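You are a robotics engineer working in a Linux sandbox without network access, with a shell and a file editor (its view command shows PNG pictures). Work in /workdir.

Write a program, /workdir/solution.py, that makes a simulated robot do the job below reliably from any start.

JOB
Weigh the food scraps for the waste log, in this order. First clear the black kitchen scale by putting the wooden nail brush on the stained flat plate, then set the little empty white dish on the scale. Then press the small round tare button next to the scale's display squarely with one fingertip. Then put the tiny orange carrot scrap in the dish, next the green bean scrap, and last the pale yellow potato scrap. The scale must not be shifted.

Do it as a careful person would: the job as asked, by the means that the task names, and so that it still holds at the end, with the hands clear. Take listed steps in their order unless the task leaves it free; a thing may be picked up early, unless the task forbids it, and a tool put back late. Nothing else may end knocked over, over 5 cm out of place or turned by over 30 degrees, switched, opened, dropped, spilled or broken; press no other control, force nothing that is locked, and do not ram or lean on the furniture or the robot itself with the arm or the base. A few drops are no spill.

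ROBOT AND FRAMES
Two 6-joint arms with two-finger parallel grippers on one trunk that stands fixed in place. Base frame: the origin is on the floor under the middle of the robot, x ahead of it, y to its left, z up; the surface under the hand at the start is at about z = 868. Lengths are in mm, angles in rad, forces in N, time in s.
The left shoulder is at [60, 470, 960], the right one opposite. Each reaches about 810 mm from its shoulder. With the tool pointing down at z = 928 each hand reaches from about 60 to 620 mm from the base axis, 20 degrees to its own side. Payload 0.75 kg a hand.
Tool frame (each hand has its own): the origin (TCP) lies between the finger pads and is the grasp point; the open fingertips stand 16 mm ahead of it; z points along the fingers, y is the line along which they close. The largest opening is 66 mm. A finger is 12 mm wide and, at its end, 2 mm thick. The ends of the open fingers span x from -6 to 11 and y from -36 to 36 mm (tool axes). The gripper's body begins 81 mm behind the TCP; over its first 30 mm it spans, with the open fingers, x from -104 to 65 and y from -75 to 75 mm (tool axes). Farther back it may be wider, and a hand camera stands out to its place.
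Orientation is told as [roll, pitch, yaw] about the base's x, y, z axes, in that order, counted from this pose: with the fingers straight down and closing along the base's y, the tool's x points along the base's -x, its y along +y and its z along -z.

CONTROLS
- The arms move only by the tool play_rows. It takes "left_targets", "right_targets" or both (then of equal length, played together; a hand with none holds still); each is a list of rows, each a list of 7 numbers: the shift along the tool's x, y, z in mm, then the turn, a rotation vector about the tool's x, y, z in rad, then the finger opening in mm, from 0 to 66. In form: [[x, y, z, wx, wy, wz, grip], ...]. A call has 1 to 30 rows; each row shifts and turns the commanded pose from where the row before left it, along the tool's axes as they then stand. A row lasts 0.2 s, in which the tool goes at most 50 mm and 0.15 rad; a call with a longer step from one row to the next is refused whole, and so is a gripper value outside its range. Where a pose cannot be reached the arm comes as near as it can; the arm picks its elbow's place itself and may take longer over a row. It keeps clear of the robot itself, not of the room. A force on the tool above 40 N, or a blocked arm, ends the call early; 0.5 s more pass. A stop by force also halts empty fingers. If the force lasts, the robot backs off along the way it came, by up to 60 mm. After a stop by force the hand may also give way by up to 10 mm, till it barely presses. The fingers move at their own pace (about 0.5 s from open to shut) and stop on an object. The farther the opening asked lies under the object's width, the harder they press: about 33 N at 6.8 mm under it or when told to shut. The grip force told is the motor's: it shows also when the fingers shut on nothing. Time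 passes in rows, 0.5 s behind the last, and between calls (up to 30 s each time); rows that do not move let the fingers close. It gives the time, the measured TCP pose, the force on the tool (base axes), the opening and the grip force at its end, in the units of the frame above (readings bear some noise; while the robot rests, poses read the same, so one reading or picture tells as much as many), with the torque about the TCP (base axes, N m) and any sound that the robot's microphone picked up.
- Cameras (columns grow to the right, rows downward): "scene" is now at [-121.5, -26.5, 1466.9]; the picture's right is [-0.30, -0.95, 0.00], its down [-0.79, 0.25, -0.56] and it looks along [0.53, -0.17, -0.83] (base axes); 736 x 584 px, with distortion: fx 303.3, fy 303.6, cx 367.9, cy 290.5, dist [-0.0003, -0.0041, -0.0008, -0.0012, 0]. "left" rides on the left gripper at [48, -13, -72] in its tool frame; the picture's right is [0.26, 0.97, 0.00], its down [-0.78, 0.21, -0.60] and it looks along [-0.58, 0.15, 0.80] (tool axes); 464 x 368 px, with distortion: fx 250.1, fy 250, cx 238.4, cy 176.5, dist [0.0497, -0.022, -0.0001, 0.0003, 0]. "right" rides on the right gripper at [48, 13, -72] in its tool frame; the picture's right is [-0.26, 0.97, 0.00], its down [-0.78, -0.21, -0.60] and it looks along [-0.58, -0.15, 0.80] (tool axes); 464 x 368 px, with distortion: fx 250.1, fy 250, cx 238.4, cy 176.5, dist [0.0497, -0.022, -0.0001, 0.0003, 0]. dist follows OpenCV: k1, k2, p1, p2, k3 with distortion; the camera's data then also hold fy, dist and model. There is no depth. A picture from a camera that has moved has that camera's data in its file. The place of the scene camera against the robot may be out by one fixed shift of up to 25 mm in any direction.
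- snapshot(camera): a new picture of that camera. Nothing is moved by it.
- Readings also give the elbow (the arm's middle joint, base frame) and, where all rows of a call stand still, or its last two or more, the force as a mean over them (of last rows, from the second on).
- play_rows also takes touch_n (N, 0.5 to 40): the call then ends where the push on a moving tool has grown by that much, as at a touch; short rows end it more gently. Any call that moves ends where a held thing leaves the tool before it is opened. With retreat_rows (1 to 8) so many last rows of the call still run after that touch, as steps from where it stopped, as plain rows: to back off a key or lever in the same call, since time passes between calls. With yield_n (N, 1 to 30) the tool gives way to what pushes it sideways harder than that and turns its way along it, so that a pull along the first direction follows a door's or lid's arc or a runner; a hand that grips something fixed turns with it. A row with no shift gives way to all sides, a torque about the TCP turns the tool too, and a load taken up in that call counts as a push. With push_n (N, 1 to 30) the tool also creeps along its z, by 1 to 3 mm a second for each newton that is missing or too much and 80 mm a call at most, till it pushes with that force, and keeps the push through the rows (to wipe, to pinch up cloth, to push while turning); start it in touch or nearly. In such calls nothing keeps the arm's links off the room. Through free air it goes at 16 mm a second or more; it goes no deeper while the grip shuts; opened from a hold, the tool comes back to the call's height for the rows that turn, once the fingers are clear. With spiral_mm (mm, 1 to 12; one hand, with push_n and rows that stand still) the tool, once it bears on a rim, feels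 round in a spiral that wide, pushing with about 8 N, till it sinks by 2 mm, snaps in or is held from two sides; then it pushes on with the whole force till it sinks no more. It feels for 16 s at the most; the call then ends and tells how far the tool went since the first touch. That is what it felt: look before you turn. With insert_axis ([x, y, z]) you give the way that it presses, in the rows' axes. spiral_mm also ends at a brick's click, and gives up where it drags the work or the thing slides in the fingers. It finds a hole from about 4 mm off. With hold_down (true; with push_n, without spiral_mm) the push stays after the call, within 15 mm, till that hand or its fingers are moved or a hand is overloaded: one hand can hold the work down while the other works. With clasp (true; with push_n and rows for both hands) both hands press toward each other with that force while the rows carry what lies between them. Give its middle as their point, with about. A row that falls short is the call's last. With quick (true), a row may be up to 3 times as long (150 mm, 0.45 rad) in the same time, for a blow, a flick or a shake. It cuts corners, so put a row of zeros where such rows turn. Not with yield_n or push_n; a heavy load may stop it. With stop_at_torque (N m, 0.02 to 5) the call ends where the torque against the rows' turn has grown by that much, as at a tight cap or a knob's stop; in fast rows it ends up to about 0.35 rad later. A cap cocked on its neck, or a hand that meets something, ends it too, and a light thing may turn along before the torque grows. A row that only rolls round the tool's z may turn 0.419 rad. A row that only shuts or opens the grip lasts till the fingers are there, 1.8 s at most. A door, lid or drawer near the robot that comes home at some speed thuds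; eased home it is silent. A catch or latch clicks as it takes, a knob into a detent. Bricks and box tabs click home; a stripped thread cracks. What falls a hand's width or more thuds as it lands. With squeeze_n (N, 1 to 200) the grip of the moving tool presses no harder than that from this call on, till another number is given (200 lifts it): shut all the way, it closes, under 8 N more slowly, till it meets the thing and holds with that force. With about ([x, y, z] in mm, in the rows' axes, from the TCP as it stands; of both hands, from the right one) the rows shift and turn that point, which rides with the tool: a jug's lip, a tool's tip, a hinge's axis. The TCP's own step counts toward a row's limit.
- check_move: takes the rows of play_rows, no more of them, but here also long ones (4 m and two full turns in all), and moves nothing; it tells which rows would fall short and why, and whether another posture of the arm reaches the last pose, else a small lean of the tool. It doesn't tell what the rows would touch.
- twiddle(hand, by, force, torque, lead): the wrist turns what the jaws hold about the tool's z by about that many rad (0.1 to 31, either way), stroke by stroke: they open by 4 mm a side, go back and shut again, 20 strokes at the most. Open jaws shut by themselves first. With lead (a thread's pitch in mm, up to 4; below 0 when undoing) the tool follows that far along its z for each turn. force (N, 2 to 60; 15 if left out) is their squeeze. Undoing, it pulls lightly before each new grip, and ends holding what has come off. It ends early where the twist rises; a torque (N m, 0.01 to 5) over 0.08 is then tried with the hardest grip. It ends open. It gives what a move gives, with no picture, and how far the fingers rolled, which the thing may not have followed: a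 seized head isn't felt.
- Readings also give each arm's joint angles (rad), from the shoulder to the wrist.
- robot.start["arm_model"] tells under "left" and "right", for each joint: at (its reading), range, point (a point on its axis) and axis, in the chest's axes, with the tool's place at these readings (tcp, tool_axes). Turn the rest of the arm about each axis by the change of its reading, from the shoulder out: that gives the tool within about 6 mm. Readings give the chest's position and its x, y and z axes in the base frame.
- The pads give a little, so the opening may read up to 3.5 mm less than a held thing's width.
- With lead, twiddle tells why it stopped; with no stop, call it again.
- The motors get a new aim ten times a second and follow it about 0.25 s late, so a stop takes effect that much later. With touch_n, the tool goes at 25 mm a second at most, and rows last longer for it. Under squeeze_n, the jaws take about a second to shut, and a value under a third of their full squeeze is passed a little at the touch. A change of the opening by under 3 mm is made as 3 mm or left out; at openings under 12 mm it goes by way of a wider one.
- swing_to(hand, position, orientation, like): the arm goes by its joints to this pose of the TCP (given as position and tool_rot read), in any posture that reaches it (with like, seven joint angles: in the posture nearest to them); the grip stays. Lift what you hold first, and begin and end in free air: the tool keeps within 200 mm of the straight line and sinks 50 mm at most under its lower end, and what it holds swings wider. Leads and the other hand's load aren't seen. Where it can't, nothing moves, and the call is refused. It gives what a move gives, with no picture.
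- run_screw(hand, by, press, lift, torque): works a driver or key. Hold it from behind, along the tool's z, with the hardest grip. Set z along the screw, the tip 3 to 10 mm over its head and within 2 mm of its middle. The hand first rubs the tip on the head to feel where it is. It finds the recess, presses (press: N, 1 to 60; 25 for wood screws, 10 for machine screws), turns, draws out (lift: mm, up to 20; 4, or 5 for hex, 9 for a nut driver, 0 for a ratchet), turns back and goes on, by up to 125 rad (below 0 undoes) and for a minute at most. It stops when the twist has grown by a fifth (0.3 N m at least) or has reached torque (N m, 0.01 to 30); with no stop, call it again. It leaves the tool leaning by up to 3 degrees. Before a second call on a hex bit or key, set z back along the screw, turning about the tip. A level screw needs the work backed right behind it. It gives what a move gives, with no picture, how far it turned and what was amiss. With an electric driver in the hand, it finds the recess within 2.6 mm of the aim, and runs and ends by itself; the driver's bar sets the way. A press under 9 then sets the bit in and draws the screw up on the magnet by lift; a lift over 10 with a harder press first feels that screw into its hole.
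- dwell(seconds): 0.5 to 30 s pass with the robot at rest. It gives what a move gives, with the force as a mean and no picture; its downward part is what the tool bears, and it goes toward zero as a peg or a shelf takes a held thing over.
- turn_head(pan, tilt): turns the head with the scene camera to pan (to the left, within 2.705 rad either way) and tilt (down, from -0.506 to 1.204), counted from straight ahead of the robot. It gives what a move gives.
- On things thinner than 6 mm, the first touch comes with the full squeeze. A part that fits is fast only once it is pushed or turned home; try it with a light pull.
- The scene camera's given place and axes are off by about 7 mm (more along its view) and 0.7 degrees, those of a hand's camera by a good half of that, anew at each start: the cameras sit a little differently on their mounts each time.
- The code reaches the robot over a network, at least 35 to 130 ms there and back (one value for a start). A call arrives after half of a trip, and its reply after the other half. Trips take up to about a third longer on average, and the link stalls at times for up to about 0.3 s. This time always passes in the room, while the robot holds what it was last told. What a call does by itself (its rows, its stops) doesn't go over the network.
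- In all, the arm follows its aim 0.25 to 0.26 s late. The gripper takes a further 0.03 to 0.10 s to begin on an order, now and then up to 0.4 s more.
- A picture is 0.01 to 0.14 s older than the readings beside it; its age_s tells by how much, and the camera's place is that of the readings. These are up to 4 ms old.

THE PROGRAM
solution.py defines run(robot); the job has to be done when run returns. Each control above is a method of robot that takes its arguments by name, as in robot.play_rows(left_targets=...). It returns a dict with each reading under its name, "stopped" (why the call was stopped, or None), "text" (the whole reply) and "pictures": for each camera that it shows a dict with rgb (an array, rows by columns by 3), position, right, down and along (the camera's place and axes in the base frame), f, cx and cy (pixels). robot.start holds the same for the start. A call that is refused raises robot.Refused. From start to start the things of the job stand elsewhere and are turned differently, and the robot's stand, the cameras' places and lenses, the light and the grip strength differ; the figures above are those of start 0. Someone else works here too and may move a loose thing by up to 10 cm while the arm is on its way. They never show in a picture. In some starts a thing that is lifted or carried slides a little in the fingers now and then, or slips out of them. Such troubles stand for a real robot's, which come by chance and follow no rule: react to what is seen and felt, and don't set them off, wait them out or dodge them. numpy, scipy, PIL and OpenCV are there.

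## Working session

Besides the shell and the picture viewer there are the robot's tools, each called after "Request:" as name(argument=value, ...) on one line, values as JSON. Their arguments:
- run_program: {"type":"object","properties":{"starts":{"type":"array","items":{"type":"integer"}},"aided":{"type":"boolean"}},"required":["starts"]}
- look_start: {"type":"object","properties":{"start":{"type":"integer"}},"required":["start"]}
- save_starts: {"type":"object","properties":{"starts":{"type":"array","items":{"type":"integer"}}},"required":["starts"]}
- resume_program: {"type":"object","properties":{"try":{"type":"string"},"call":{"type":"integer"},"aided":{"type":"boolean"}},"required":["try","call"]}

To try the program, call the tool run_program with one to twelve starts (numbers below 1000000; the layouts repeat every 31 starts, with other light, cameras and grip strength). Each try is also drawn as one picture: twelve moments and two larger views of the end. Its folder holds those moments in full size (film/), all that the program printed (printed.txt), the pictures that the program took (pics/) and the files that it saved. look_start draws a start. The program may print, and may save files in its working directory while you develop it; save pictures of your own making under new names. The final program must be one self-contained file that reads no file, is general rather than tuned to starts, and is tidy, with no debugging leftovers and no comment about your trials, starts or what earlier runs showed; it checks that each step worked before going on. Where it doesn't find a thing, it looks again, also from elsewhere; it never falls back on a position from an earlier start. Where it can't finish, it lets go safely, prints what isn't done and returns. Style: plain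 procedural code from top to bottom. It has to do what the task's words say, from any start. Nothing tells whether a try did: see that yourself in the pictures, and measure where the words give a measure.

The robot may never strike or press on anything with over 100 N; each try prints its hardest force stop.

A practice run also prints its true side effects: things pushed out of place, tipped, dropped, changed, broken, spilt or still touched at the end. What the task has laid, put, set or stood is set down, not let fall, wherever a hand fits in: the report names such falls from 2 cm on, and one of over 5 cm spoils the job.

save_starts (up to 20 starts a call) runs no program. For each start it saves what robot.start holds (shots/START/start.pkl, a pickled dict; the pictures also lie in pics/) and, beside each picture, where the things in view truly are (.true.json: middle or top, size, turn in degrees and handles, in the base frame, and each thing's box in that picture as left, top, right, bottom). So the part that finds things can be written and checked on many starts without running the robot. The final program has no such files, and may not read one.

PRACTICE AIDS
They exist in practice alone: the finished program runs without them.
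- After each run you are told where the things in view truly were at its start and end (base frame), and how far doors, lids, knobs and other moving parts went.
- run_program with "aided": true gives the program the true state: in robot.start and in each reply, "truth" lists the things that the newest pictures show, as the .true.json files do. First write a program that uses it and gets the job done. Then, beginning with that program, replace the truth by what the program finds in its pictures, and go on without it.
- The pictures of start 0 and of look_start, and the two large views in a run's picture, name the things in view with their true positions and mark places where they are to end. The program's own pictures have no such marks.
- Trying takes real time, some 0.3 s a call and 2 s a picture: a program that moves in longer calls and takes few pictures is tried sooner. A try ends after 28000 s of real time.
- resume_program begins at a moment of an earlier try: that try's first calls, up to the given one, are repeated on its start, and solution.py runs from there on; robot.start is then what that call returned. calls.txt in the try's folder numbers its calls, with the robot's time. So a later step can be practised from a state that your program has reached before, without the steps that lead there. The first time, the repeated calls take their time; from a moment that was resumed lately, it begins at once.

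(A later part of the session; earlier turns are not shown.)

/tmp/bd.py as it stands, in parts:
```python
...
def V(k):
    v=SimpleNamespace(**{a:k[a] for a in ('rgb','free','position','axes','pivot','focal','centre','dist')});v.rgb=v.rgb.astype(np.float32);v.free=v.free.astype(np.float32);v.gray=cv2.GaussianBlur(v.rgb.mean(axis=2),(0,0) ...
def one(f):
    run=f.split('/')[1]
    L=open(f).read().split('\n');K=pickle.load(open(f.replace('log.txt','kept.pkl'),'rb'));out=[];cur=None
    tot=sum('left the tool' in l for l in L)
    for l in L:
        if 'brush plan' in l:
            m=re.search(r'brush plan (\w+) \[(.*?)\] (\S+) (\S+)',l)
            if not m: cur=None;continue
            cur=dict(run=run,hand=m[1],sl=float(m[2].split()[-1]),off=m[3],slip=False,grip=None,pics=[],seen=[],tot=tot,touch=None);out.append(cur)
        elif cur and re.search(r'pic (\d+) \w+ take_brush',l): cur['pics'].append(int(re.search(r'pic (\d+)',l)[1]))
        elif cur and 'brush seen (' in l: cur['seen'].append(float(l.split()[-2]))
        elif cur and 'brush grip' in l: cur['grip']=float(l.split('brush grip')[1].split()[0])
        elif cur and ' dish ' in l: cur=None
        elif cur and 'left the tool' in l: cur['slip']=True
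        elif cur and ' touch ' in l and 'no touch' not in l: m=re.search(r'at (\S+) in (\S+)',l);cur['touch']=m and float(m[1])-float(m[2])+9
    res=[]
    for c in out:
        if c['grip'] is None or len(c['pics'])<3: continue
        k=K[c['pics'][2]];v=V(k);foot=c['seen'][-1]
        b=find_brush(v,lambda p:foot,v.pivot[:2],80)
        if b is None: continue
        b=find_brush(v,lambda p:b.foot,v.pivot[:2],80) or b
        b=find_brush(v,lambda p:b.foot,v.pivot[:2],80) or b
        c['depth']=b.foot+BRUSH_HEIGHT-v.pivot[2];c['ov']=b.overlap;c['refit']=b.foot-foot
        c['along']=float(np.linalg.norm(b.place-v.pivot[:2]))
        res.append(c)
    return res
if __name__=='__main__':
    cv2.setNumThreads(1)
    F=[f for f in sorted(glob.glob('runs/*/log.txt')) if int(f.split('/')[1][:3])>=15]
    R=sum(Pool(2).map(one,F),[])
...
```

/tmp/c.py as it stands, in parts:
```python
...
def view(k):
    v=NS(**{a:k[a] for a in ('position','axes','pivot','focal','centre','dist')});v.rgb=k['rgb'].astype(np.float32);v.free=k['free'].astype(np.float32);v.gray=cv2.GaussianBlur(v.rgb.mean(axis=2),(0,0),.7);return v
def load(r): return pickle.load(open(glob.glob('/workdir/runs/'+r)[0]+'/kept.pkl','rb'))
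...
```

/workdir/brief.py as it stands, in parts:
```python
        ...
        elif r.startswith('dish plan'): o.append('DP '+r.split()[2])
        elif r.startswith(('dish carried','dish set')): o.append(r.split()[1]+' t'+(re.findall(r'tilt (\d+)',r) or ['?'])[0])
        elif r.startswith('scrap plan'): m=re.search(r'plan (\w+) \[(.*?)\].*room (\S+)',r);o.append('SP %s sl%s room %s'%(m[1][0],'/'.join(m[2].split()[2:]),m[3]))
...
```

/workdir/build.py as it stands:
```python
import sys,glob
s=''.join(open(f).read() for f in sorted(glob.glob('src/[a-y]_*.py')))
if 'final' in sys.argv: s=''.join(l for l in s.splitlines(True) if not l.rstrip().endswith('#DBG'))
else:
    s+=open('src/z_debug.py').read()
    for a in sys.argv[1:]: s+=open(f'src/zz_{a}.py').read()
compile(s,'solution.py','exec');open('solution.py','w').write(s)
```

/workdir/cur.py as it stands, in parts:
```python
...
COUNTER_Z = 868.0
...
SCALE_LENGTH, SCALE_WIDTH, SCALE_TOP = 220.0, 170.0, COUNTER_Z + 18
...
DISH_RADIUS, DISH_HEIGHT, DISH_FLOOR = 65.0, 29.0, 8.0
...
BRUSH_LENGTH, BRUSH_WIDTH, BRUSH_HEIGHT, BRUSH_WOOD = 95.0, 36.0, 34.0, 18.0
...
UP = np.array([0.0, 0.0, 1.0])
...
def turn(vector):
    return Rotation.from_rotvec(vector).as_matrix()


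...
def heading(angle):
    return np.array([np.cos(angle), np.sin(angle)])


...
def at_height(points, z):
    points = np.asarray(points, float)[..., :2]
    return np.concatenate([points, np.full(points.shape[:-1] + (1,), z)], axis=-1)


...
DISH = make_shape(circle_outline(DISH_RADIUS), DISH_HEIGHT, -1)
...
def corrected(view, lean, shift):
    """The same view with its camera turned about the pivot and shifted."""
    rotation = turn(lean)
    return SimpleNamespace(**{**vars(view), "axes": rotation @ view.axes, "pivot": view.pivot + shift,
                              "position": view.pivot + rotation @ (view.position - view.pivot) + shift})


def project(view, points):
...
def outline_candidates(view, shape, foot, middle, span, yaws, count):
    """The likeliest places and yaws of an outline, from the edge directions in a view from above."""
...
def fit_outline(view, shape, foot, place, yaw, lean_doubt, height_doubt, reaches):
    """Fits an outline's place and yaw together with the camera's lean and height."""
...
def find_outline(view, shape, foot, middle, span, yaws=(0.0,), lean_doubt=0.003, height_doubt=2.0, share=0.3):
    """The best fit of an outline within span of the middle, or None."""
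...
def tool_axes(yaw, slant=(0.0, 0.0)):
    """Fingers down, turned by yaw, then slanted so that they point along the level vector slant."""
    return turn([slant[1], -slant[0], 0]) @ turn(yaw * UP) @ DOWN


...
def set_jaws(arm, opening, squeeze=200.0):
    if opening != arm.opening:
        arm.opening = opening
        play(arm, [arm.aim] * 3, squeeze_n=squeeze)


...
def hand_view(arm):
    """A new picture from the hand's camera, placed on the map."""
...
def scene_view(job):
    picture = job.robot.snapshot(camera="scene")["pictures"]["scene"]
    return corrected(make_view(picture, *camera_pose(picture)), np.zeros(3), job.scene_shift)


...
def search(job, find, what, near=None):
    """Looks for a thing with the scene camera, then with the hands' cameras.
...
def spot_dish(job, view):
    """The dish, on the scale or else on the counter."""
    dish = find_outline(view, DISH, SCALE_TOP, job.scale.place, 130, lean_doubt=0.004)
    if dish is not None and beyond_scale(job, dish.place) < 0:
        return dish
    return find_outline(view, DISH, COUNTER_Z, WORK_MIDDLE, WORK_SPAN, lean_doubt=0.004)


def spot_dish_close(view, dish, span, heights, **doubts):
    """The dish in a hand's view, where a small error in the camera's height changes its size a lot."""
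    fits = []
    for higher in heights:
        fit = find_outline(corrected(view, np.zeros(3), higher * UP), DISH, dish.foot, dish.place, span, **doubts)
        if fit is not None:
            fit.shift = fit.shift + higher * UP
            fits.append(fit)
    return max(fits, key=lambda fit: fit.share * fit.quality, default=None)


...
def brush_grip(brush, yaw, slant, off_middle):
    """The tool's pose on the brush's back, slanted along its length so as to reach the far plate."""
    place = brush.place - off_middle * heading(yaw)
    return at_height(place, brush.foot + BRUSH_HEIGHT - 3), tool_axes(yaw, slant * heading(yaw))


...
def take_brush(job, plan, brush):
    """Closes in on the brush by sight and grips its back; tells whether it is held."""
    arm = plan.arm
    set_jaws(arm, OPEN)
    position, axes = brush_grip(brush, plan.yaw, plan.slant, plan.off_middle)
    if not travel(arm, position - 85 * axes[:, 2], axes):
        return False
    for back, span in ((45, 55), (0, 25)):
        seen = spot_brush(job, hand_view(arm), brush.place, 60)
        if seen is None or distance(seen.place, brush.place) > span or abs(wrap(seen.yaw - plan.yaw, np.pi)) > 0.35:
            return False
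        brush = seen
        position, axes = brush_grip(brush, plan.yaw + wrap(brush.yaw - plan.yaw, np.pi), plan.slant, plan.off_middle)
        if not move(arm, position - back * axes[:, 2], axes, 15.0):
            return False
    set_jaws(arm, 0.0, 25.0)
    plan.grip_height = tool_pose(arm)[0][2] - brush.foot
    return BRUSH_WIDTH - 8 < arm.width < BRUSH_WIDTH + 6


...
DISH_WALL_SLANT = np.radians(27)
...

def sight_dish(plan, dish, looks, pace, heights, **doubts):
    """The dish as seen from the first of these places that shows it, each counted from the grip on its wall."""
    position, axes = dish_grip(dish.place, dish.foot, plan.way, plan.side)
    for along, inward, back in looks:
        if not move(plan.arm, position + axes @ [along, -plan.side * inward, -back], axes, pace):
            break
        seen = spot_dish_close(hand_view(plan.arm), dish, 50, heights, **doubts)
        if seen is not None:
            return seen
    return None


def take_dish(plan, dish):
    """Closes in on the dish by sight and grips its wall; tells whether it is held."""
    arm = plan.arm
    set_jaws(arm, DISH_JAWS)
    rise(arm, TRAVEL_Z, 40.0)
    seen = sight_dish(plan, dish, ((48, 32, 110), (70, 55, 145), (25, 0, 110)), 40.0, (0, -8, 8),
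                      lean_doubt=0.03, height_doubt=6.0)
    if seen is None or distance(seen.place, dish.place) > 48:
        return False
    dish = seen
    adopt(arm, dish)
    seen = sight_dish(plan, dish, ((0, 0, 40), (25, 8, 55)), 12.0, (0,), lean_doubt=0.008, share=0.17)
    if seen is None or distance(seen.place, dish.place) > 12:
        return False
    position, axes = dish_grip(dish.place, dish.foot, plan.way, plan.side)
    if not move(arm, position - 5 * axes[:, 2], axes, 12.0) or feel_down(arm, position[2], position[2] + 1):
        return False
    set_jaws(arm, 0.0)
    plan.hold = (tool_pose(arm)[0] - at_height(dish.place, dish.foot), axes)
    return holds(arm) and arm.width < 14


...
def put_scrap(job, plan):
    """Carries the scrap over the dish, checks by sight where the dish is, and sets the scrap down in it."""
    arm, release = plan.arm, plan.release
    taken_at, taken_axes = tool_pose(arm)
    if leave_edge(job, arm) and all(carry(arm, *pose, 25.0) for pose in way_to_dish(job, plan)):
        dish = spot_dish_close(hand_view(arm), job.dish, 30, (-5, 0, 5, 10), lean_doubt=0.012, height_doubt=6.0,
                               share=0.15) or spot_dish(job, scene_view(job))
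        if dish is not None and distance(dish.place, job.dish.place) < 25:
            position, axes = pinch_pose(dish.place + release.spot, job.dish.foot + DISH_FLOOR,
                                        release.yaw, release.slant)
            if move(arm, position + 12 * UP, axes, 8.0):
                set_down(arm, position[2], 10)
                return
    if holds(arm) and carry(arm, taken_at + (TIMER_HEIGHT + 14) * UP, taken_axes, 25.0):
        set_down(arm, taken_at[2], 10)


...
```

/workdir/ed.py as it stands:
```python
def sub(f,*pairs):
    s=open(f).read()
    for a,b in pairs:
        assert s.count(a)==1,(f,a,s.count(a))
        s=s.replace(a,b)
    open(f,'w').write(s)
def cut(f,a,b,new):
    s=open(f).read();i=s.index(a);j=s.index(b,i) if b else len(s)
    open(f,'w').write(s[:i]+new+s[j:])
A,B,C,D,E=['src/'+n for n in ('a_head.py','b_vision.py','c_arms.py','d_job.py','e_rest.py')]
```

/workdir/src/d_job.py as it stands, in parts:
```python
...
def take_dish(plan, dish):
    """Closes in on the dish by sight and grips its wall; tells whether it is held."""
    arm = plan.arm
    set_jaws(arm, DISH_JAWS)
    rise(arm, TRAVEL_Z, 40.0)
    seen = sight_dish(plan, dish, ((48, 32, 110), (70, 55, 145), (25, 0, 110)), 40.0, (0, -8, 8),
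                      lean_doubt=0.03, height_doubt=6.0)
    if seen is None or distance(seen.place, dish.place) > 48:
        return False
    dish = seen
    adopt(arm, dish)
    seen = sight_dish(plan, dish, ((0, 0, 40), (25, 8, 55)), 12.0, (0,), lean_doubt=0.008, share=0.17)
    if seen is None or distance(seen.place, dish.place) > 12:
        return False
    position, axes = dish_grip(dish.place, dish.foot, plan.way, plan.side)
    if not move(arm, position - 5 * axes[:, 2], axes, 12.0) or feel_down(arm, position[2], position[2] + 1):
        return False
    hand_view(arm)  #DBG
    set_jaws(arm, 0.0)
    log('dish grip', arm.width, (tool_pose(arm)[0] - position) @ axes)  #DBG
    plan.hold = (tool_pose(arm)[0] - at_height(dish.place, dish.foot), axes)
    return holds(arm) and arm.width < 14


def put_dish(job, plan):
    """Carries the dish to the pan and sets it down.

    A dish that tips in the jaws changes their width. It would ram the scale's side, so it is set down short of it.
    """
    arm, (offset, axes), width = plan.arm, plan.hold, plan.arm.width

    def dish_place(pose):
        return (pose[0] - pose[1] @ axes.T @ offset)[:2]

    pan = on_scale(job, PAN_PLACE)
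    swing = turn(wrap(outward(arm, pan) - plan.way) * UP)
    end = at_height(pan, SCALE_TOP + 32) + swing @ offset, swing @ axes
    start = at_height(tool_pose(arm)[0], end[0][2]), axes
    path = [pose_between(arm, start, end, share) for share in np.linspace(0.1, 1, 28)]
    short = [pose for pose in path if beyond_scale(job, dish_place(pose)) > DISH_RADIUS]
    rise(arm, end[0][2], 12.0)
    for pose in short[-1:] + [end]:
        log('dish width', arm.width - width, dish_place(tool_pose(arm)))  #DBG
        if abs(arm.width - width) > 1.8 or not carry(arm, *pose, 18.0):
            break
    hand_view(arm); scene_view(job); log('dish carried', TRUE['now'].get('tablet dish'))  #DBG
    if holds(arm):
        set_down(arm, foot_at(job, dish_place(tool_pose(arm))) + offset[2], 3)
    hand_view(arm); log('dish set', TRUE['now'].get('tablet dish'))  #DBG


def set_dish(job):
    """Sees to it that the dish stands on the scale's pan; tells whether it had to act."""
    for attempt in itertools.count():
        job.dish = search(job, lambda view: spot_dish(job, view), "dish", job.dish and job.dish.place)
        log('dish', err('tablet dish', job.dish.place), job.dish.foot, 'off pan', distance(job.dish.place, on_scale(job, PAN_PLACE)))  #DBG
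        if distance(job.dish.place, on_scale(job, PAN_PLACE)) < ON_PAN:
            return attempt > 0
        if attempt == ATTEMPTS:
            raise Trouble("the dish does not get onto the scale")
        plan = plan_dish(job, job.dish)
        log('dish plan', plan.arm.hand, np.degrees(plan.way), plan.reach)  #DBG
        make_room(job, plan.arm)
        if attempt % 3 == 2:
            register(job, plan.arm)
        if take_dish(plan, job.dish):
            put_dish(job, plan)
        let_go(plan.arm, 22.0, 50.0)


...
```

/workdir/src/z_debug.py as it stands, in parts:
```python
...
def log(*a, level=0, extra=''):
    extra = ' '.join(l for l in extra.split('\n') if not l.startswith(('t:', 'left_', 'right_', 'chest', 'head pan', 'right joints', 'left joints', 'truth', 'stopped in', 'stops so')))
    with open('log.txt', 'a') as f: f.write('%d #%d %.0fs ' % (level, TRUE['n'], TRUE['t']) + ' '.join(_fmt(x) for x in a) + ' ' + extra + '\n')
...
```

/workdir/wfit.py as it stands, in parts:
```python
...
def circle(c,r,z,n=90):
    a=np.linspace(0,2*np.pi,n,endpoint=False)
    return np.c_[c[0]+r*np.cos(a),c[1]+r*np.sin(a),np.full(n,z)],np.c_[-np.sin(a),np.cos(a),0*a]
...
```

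```bash
cd /workdir && cat > /tmp/d3.py <<'EOF'
import pickle,sys,cv2,numpy as np
sys.path.insert(0,'/workdir');sys.path.insert(0,'/tmp')
from cur import *
from bd import V
np.set_printoptions(precision=2,suppress=True,linewidth=200)
T=[]
for run,idx in (('046_start37',(1,2,4,5)),('046_start2015',(1,)),('046_start2044',(1,))):
  K=[k for k in pickle.load(open(f'runs/{run}/kept.pkl','rb')) if k['fn']=='sight_dish']
  for i in idx:
    k=K[i];v=V(k);im=k['rgb'][...,::-1].copy()
    far=[j for j in range(i) if K[j]['position'][2]>1040][-1]
    place=np.array(k['truth']['tablet dish']['centre'][:2])-k['offset'][:2]
    d=spot_dish_close(V(K[far]),SimpleNamespace(place=place,foot=COUNTER_Z),50,(0,-8,8),lean_doubt=0.03,height_doubt=6.);place=d.place
    o=[]
    for h in (0,-5,5):
      vv=corrected(v,np.zeros(3),h*UP);oo=[]
      for p,y in outline_candidates(vv,DISH,COUNTER_Z,place,50,(0.,),4)+[(place,0.)]:
        f=fit_outline(vv,DISH,COUNTER_Z,p,y,0.008,2.,(8,6,4,3,2));oo.append((f.share*f.quality,f,p))
      print(run,i,h,[(str(f.place-place),'%.2f %.2f'%(f.share,f.quality)) for _,f,p in oo]);o+=oo
    f=max(o,key=lambda x:x[0])[1]
    for p in project(f.view,at_height(f.place+DISH.points,COUNTER_Z+DISH.height)): cv2.circle(im,tuple(np.round(p).astype(int)),1,(0,160,0),-1)
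    for p in project(v,at_height(place+DISH.points,COUNTER_Z+DISH.height)): cv2.circle(im,tuple(np.round(p).astype(int)),1,(0,0,220),-1)
    T.append(im)
cv2.imwrite('v/a.png',np.vstack([np.hstack(T[:3]),np.hstack(T[3:])]))
EOF
python3 /tmp/d3.py
```

```text
046_start37 1 0 [('[-38.88  -3.01]', '0.08 0.22'), ('[-43.7   -9.11]', '0.08 0.23'), ('[-12.37  -3.28]', '0.06 0.17'), ('[-44.43   0.37]', '0.07 0.19'), ('[ 0.18 -5.43]', '0.01 0.04')]
046_start37 1 -5 [('[-46.7   -5.67]', '0.06 0.17'), ('[-20.46  -1.36]', '0.09 0.27'), ('[-47.72 -15.93]', '0.06 0.17'), ('[-6. -4.]', '0.02 0.07'), ('[-10.5   -5.72]', '0.18 0.57')]
046_start37 1 5 [('[-38.51  -0.29]', '0.07 0.18'), ('[-3.11 -3.27]', '0.32 0.97'), ('[-38.59  -0.25]', '0.08 0.21'), ('[-36.5  -10.43]', '0.04 0.12'), ('[-3.24 -3.28]', '0.30 0.90')]
046_start37 2 0 [('[-39.36   0.6 ]', '0.10 0.23'), ('[-4.59 -2.35]', '0.18 0.38'), ('[-4.17 -2.27]', '0.13 0.30'), ('[-3.7 -2.4]', '0.21 0.47'), ('[-4.49 -2.59]', '0.18 0.38')]
046_start37 2 -5 [('[-15.02   0.69]', '0.13 0.29'), ('[-37.97   2.85]', '0.06 0.13'), ('[-4. -4.]', '0.04 0.11'), ('[-18.  -6.]', '0.03 0.08'), ('[-0.  0.]', '0.03 0.07')]
046_start37 2 5 [('[-1.19 -1.94]', '0.46 1.00'), ('[-33.84   0.47]', '0.11 0.24'), ('[-1.2  -1.92]', '0.46 1.00'), ('[-1.19 -1.96]', '0.43 0.95'), ('[-1.19 -1.93]', '0.46 1.00')]
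046_start37 4 0 [('[-34.79  -2.82]', '0.07 0.19'), ('[-39.82  -9.73]', '0.07 0.19'), ('[-11.74  -4.76]', '0.10 0.31'), ('[-9.86 -5.33]', '0.14 0.46'), ('[-11.62  -4.71]', '0.10 0.31')]
046_start37 4 -5 [('[-40.58  -4.7 ]', '0.06 0.16'), ('[-19.57  -1.98]', '0.10 0.30'), ('[-47.45 -13.46]', '0.07 0.19'), ('[-12.24  -4.42]', '0.01 0.04'), ('[-1.23 -3.92]', '0.03 0.12')]
046_start37 4 5 [('[-37.96   0.82]', '0.07 0.18'), ('[-4.09 -4.06]', '0.32 0.97'), ('[-32.17  -9.38]', '0.07 0.19'), ('[-37.44  -0.93]', '0.07 0.18'), ('[-3.99 -3.99]', '0.33 1.00')]
046_start37 5 0 [('[-2.41 -2.63]', '0.42 0.88'), ('[-37.22   2.99]', '0.10 0.23'), ('[-2.41 -2.68]', '0.42 0.93'), ('[-2.23 -2.63]', '0.44 0.98'), ('[-2.26 -2.76]', '0.43 0.95')]
046_start37 5 -5 [('[-9.74 -3.02]', '0.13 0.29'), ('[-33.97   1.82]', '0.07 0.15'), ('[-16.  -6.]', '0.00 0.00'), ('[-12.5   -1.41]', '0.01 0.02'), ('[-2.61 -7.17]', '0.10 0.24')]
046_start37 5 5 [('[-2.13 -2.6 ]', '0.42 0.90'), ('[-2.07 -2.61]', '0.43 0.91'), ('[-32.65  -0.47]', '0.12 0.28'), ('[ -2.61 -14.8 ]', '0.13 0.32'), ('[-2.1  -2.58]', '0.42 0.90')]
046_start2015 1 0 [('[-36.21   4.3 ]', '0.06 0.18'), ('[-2.1  -1.55]', '0.20 0.75'), ('[-2.07 -1.53]', '0.19 0.71'), ('[-13.64  28.79]', '0.07 0.18'), ('[-2.12 -1.57]', '0.20 0.75')]
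046_start2015 1 -5 [('[-4.9  -1.48]', '0.19 0.74'), ('[-36.4   0.8]', '0.04 0.16'), ('[-8. 12.]', '0.00 0.00'), ('[-4.83 -1.47]', '0.18 0.70'), ('[-4.83 -1.47]', '0.18 0.70')]
046_start2015 1 5 [('[-0.89 -1.43]', '0.18 0.64'), ('[-30.9    3.06]', '0.06 0.18'), ('[-7.17 24.5 ]', '0.06 0.14'), ('[-33.24  -2.27]', '0.04 0.15'), ('[-1.19 -1.47]', '0.19 0.68')]
046_start2044 1 0 [('[-6.26 -3.81]', '0.40 0.88'), ('[-39.38   5.06]', '0.11 0.25'), ('[-6.18 -3.76]', '0.42 0.95'), ('[-38.8  -10.93]', '0.08 0.18'), ('[-6.25 -3.84]', '0.40 0.90')]
046_start2044 1 -5 [('[-14.87  -1.23]', '0.17 0.38'), ('[-14.9   -1.19]', '0.17 0.38'), ('[-43.15  -3.09]', '0.08 0.18'), ('[-37.68  -0.15]', '0.03 0.08'), ('[-14.8   -1.17]', '0.17 0.38')]
046_start2044 1 5 [('[-5.89 -3.53]', '0.39 0.88'), ('[-37.9    2.05]', '0.12 0.29'), ('[-24.74   1.98]', '0.09 0.19'), ('[-38.     2.05]', '0.12 0.29'), ('[-5.85 -3.49]', '0.38 0.85')]
```

View /workdir/v/a.png

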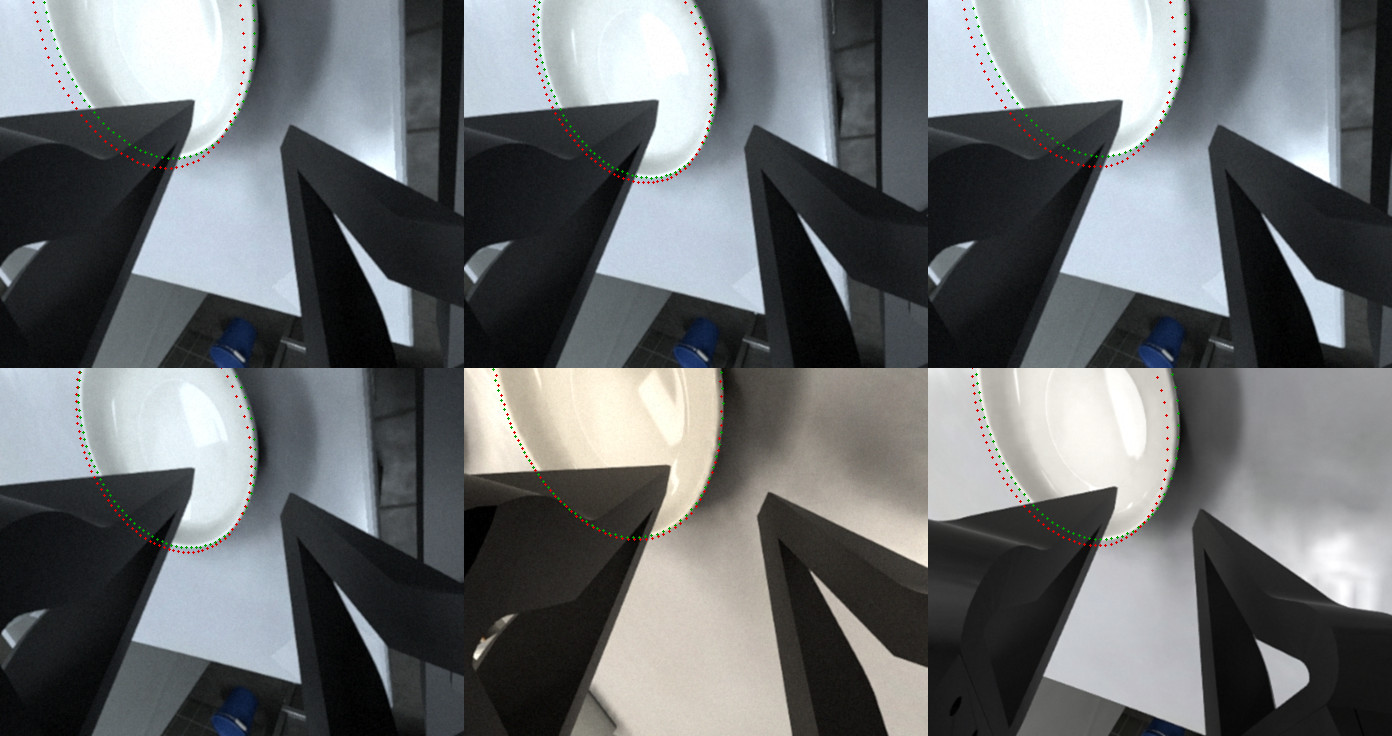

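```bash
cd /workdir && cat > /tmp/d4.py <<'EOF'
import pickle,sys,cv2,glob,numpy as np,re
sys.path.insert(0,'/workdir');sys.path.insert(0,'/tmp')
from cur import *
from bd import V
from multiprocessing import Pool
np.set_printoptions(precision=1,suppress=True,linewidth=200)
H=(0,-5,5,-10,10)
def one(f):
    run=f.split('/')[1]
    L=open(f).read().split('\n');K=pickle.load(open(f.replace('log.txt','kept.pkl'),'rb'));out=[];cur=None
    for l in L:
        if 'dish plan' in l: cur=dict(run=run,pics=[],seen=None,grip=None,tilt=None,way=float(l.split()[-2]));out.append(cur)
        elif cur and re.search(r'pic (\d+) \w+ (take|sight)_dish',l): cur['pics'].append(int(re.search(r'pic (\d+)',l)[1]))
        elif cur and 'dish seen (e' in l: cur['seen']=np.array(re.search(r'\[(.*?)\]',l)[1].split(),float);cur['far']=cur['pics'][-1]
        elif cur and 'dish grip' in l: cur['grip']=float(l.split('dish grip')[1].split()[0])
        elif cur and 'dish carried' in l: cur['tilt']=(re.findall(r'tilt (\d+)',l) or ['?'])[0]
    res=[]
    for c in out:
        if c['grip'] is None or len(c['pics'])<3 or c['seen'] is None: continue
        k=K[c['far']]
        if 'tablet dish' not in k['truth']: continue
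        place=np.array(k['truth']['tablet dish']['centre'][:2])-k['offset'][:2]+c['seen']
        if k['truth']['tablet dish']['centre'][2]>890: continue
        dish=SimpleNamespace(place=place,foot=COUNTER_Z);way=np.radians(c['way'])
        r=[]
        for i in c['pics'][-2:]:
            v=V(K[i]);fit=spot_dish_close(v,dish,50,H,lean_doubt=0.008,share=0.1)
            if fit is None: r.append([np.nan]*5);continue
            rim=at_height(fit.place-63.5*heading(way),COUNTER_Z+DISH_HEIGHT)
            rim=v.pivot+turn(fit.lean).T@(rim-fit.view.pivot)
            d=rim-at_height(place-63.5*heading(way),COUNTER_Z+DISH_HEIGHT)
            ax=tool_axes(way,DISH_WALL_SLANT*heading(way))
            r.append([*(d@ax),fit.share,fit.quality])
        c['r']=np.array(r);res.append(c)
    return res
if __name__=='__main__':
    cv2.setNumThreads(1)
    F=[f for f in sorted(glob.glob('runs/*/log.txt')) if int(f.split('/')[1][:3])>=23]
    R=sum(Pool(2).map(one,F),[])
    pickle.dump(R,open('/tmp/d4.pkl','wb'))
    A=np.array([c['r'] for c in R]);print(A.shape,'nan',np.isnan(A[:,:,0]).sum(0))
    print('near mean',np.nanmean(A[:,0],0),'sd',np.nanstd(A[:,0],0));print('last mean',np.nanmean(A[:,1],0),'sd',np.nanstd(A[:,1],0))
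    print('last-near',np.nanmean(A[:,1]-A[:,0],0),np.nanstd(A[:,1]-A[:,0],0))
    for c in R:
        if abs(c['r'][:,2]).max()>3.5 or c['tilt'] not in '01234' or c['r'][0,4]<0.8: print(c['run'],c['r'][0,:3],c['r'][1,:3],'%.2f %.2f'%tuple(c['r'][0,3:]),c['grip'],c['tilt'])
EOF
python3 /tmp/d4.py
```

```text
(76, 2, 5) nan [0 0]
near mean [-0.3 -0.3  0.9  0.4  0.9] sd [1.8 3.3 1.8 0.1 0.1]
last mean [-0.6 -0.5  0.2  0.3  0.9] sd [1.9 3.9 2.1 0.1 0.1]
last-near [-0.3 -0.2 -0.7 -0.1 -0.1] [0.5 1.7 1.9 0.1 0.1]
023_start15 [-2.5  5.2  1.8] [-2.1  2.7 -2.5] 0.23 0.75 8.3 4
023_start19 [-0.5 -3.5  0.4] [-1.1 -3.9  1.3] 0.40 0.95 8.9 6
023_start22 [-2.2 -0.6  4.9] [-2.9 -7.3 -2.8] 0.31 0.93 8.1 4
023_start9 [-2.9 -0.1  5.5] [-3.6 -0.2  4.4] 0.42 0.97 7.3 3
024_start1 [-3.6  3.8  0.5] [-3.2  2.9 -1.5] 0.26 0.72 8.5 8
024_start13 [-1.7  7.2  2.3] [-2.9  8.3 -0.8] 0.41 0.84 8.2 5
024_start19 [-0.9 -3.2  0.8] [-1.2 -4.5  0.7] 0.38 0.92 8.4 7
024_start22 [-2.  -1.2  2.9] [-2.9  0.4  5. ] 0.31 0.90 8.1 1
024_start9 [-2.9 -0.7  4.9] [-3.5 -0.8  3.5] 0.42 1.03 7.3 0
024_start9 [-2.2 -2.2  0.7] [-2.6 -1.4  1. ] 0.39 0.95 7.8 5
025_start31 [-1.4 -2.   0.3] [-1.2 -0.5  3.7] 0.23 0.68 7.2 1
025_start38 [-0.2 -3.1  0.5] [-0.3 -5.1  0.1] 0.36 0.94 8.0 8
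025_start39 [0.2 1.5 0.6] [-0.2  1.  -1.5] 0.32 0.94 8.6 5
025_start49 [ 0.7 -2.2  1.6] [ 0.1 -3.5 -0.2] 0.38 0.97 8.0 6
025_start51 [-1.7  3.3  1.9] [-1.   1.  -1.3] 0.38 0.94 6.5 5
026_start10 [-0.7  2.9  0.2] [-1.   3.8 -0.3] 0.37 0.97 8.0 5
026_start22 [-0.1  0.9  2.2] [ 0.1 -1.1  0.2] 0.30 0.93 8.7 7
027_start32 [-2.8  1.4 -0.7] [-2.8  2.3 -1.5] 0.31 0.85 7.9 6
027_start46 [-0.6  2.7  0.1] [-1.2  1.5 -2.9] 0.33 0.83 8.8 5
027_start48 [-0.1 -2.2 -2.1] [-0.2 -1.6 -2. ] 0.34 0.97 9.4 6
027_start53 [-0.1  2.1  3.1] [-1.1  2.3  0.8] 0.32 0.88 8.0 5
027_start54 [-0.8 -1.7 -1.4] [-1.3 -0.7 -1.2] 0.24 0.69 8.7 7
028_start61 [-1.  -1.8 -1.2] [-1.2 -1.6 -0.8] 0.27 0.73 8.3 4
028_start62 [-0.2  2.3  2.2] [-1.1  3.4  0.1] 0.30 0.71 8.7 6
029_start62 [ 1.2 -3.7 -1.6] [ 0.3 -2.6 -1.8] 0.29 0.68 8.4 8
040_start1076 [-0.4  1.3  2.8] [-0.4 -2.1 -1. ] 0.36 0.89 7.9 9
040_start14 [-3.4  3.3 -0.3] [-3.7  5.4 -0.3] 0.30 1.00 8.5 6
040_start19 [ 1.  -2.1  0. ] [ 0.4 -1.8  0.4] 0.41 0.95 8.4 8
040_start21 [-1.2  1.4  1.3] [-1.   0.5  0.6] 0.36 0.86 8.2 5
042_start2025 [-0.3  3.3  1.3] [-0.5  3.6  0.4] 0.39 0.97 7.0 5
042_start2030 [-1.   2.2 -0.4] [-1.4  5.2  0. ] 0.31 0.78 8.7 6
045_start2015 [-2.4  1.9  7.5] [-3.5  6.5  9.2] 0.19 0.68 8.5 10
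046_start2015 [-0.4 -2.5 -1.1] [-1.1 -0.4 -0.4] 0.20 0.75 8.6 9
046_start2030 [-2.6  5.  -0.5] [-2.6  3.8 -3.8] 0.34 0.84 7.5 2
046_start37 [ 1.2 -3.6  1.1] [ 2.9 -3.6  7.1] 0.43 0.93 7.3 3
```

```bash
cd /workdir && cat > /tmp/e3.py <<'EOF'
from ed import *
sub(D,('def spot_dish_close(view, dish, span, heights, **doubts):','def spot_dish_close(view, dish, span, **doubts):'),
('    for higher in heights:\n','    for higher in (0, -5, 5, -10, 10):\n'),
('def sight_dish(plan, dish, looks, pace, heights, **doubts):','def sight_dish(plan, dish, looks, pace, **doubts):'),
('spot_dish_close(hand_view(plan.arm), dish, 50, heights, **doubts)','spot_dish_close(hand_view(plan.arm), dish, 50, **doubts)'),
('''((48, 32, 110), (70, 55, 145), (25, 0, 110)), 40.0, (0, -8, 8),
                      lean_doubt=0.03, height_doubt=6.0)''','''((48, 32, 110), (70, 55, 145), (25, 0, 110)), 40.0, lean_doubt=0.03, height_doubt=6.0)'''),
('12.0, (0,), lean_doubt=0.008','12.0, lean_doubt=0.008'),
('brush.foot + BRUSH_HEIGHT - 3), tool_axes','brush.foot + BRUSH_HEIGHT - 5), tool_axes'),
('set_jaws(arm, 0.0, 25.0)','set_jaws(arm, 0.0, 32.0)'))
sub(E,('''        dish = spot_dish_close(hand_view(arm), job.dish, 30, (-5, 0, 5, 10), lean_doubt=0.012, height_doubt=6.0,
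                               share=0.15) or spot_dish(job, scene_view(job))
''','''        dish = (spot_dish_close(hand_view(arm), job.dish, 30, lean_doubt=0.012, height_doubt=6.0, share=0.15)
                or spot_dish(job, scene_view(job)))
'''))
EOF
PYTHONPATH=.:$PYTHONPATH python3 /tmp/e3.py && python3 build.py final && cp solution.py cur.py && awk 'length>120' solution.py; python3 /tmp/unused.py
cat > /tmp/d5.py <<'EOF'
import pickle,sys,cv2,glob,numpy as np,re
sys.path.insert(0,'/workdir');sys.path.insert(0,'/tmp')
from cur import *
from bd import V
from multiprocessing import Pool
np.set_printoptions(precision=1,suppress=True,linewidth=200)
def one(f):
    out=[]
    for k in pickle.load(open(f,'rb')):
        if k['fn']=='dish_below' and 'tablet dish' in k['truth']:
            place=np.array(k['truth']['tablet dish']['centre'][:2])-k['offset'][:2];v=V(k)
            fits=[find_outline(v,DISH,SCALE_TOP+h,place,30,lean_doubt=0.012,height_doubt=6.,share=0.15) for h in (-10,-5,0,5)]
            a=max(filter(None,fits),key=lambda f:f.share*f.quality,default=None)
            b=spot_dish_close(v,SimpleNamespace(place=place,foot=SCALE_TOP),30,lean_doubt=0.012,height_doubt=6.,share=0.15)
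            out.append((f.split('/')[1],None if a is None else a.place-place,None if b is None else b.place-place))
    return out
if __name__=='__main__':
    cv2.setNumThreads(1)
    R=sum(Pool(2).map(one,sorted(glob.glob('runs/02[78]*/kept.pkl')+glob.glob('runs/04*/kept.pkl'))),[])
    print(len(R),sum(r[1] is None for r in R),sum(r[2] is None for r in R))
    for r in R:
        if r[1] is None or r[2] is None or np.linalg.norm(r[1]-r[2])>1.5: print(r)
EOF
python3 /tmp/d5.py
```

```text
unused top ['run']
unused attrs set()
95 4 4
('027_start54', None, None)
('027_start54', None, None)
('027_start54', None, None)
('028_start61', None, None)
```

```bash
cd /workdir && python3 build.py final && cp solution.py final_v5.py && grep -c "DBG\|log(" solution.py; wc -l solution.py; python3 -m pyflakes solution.py 2>&1 | head
```

```text
0
1553 solution.py
python3.13: No module named pyflakes
```

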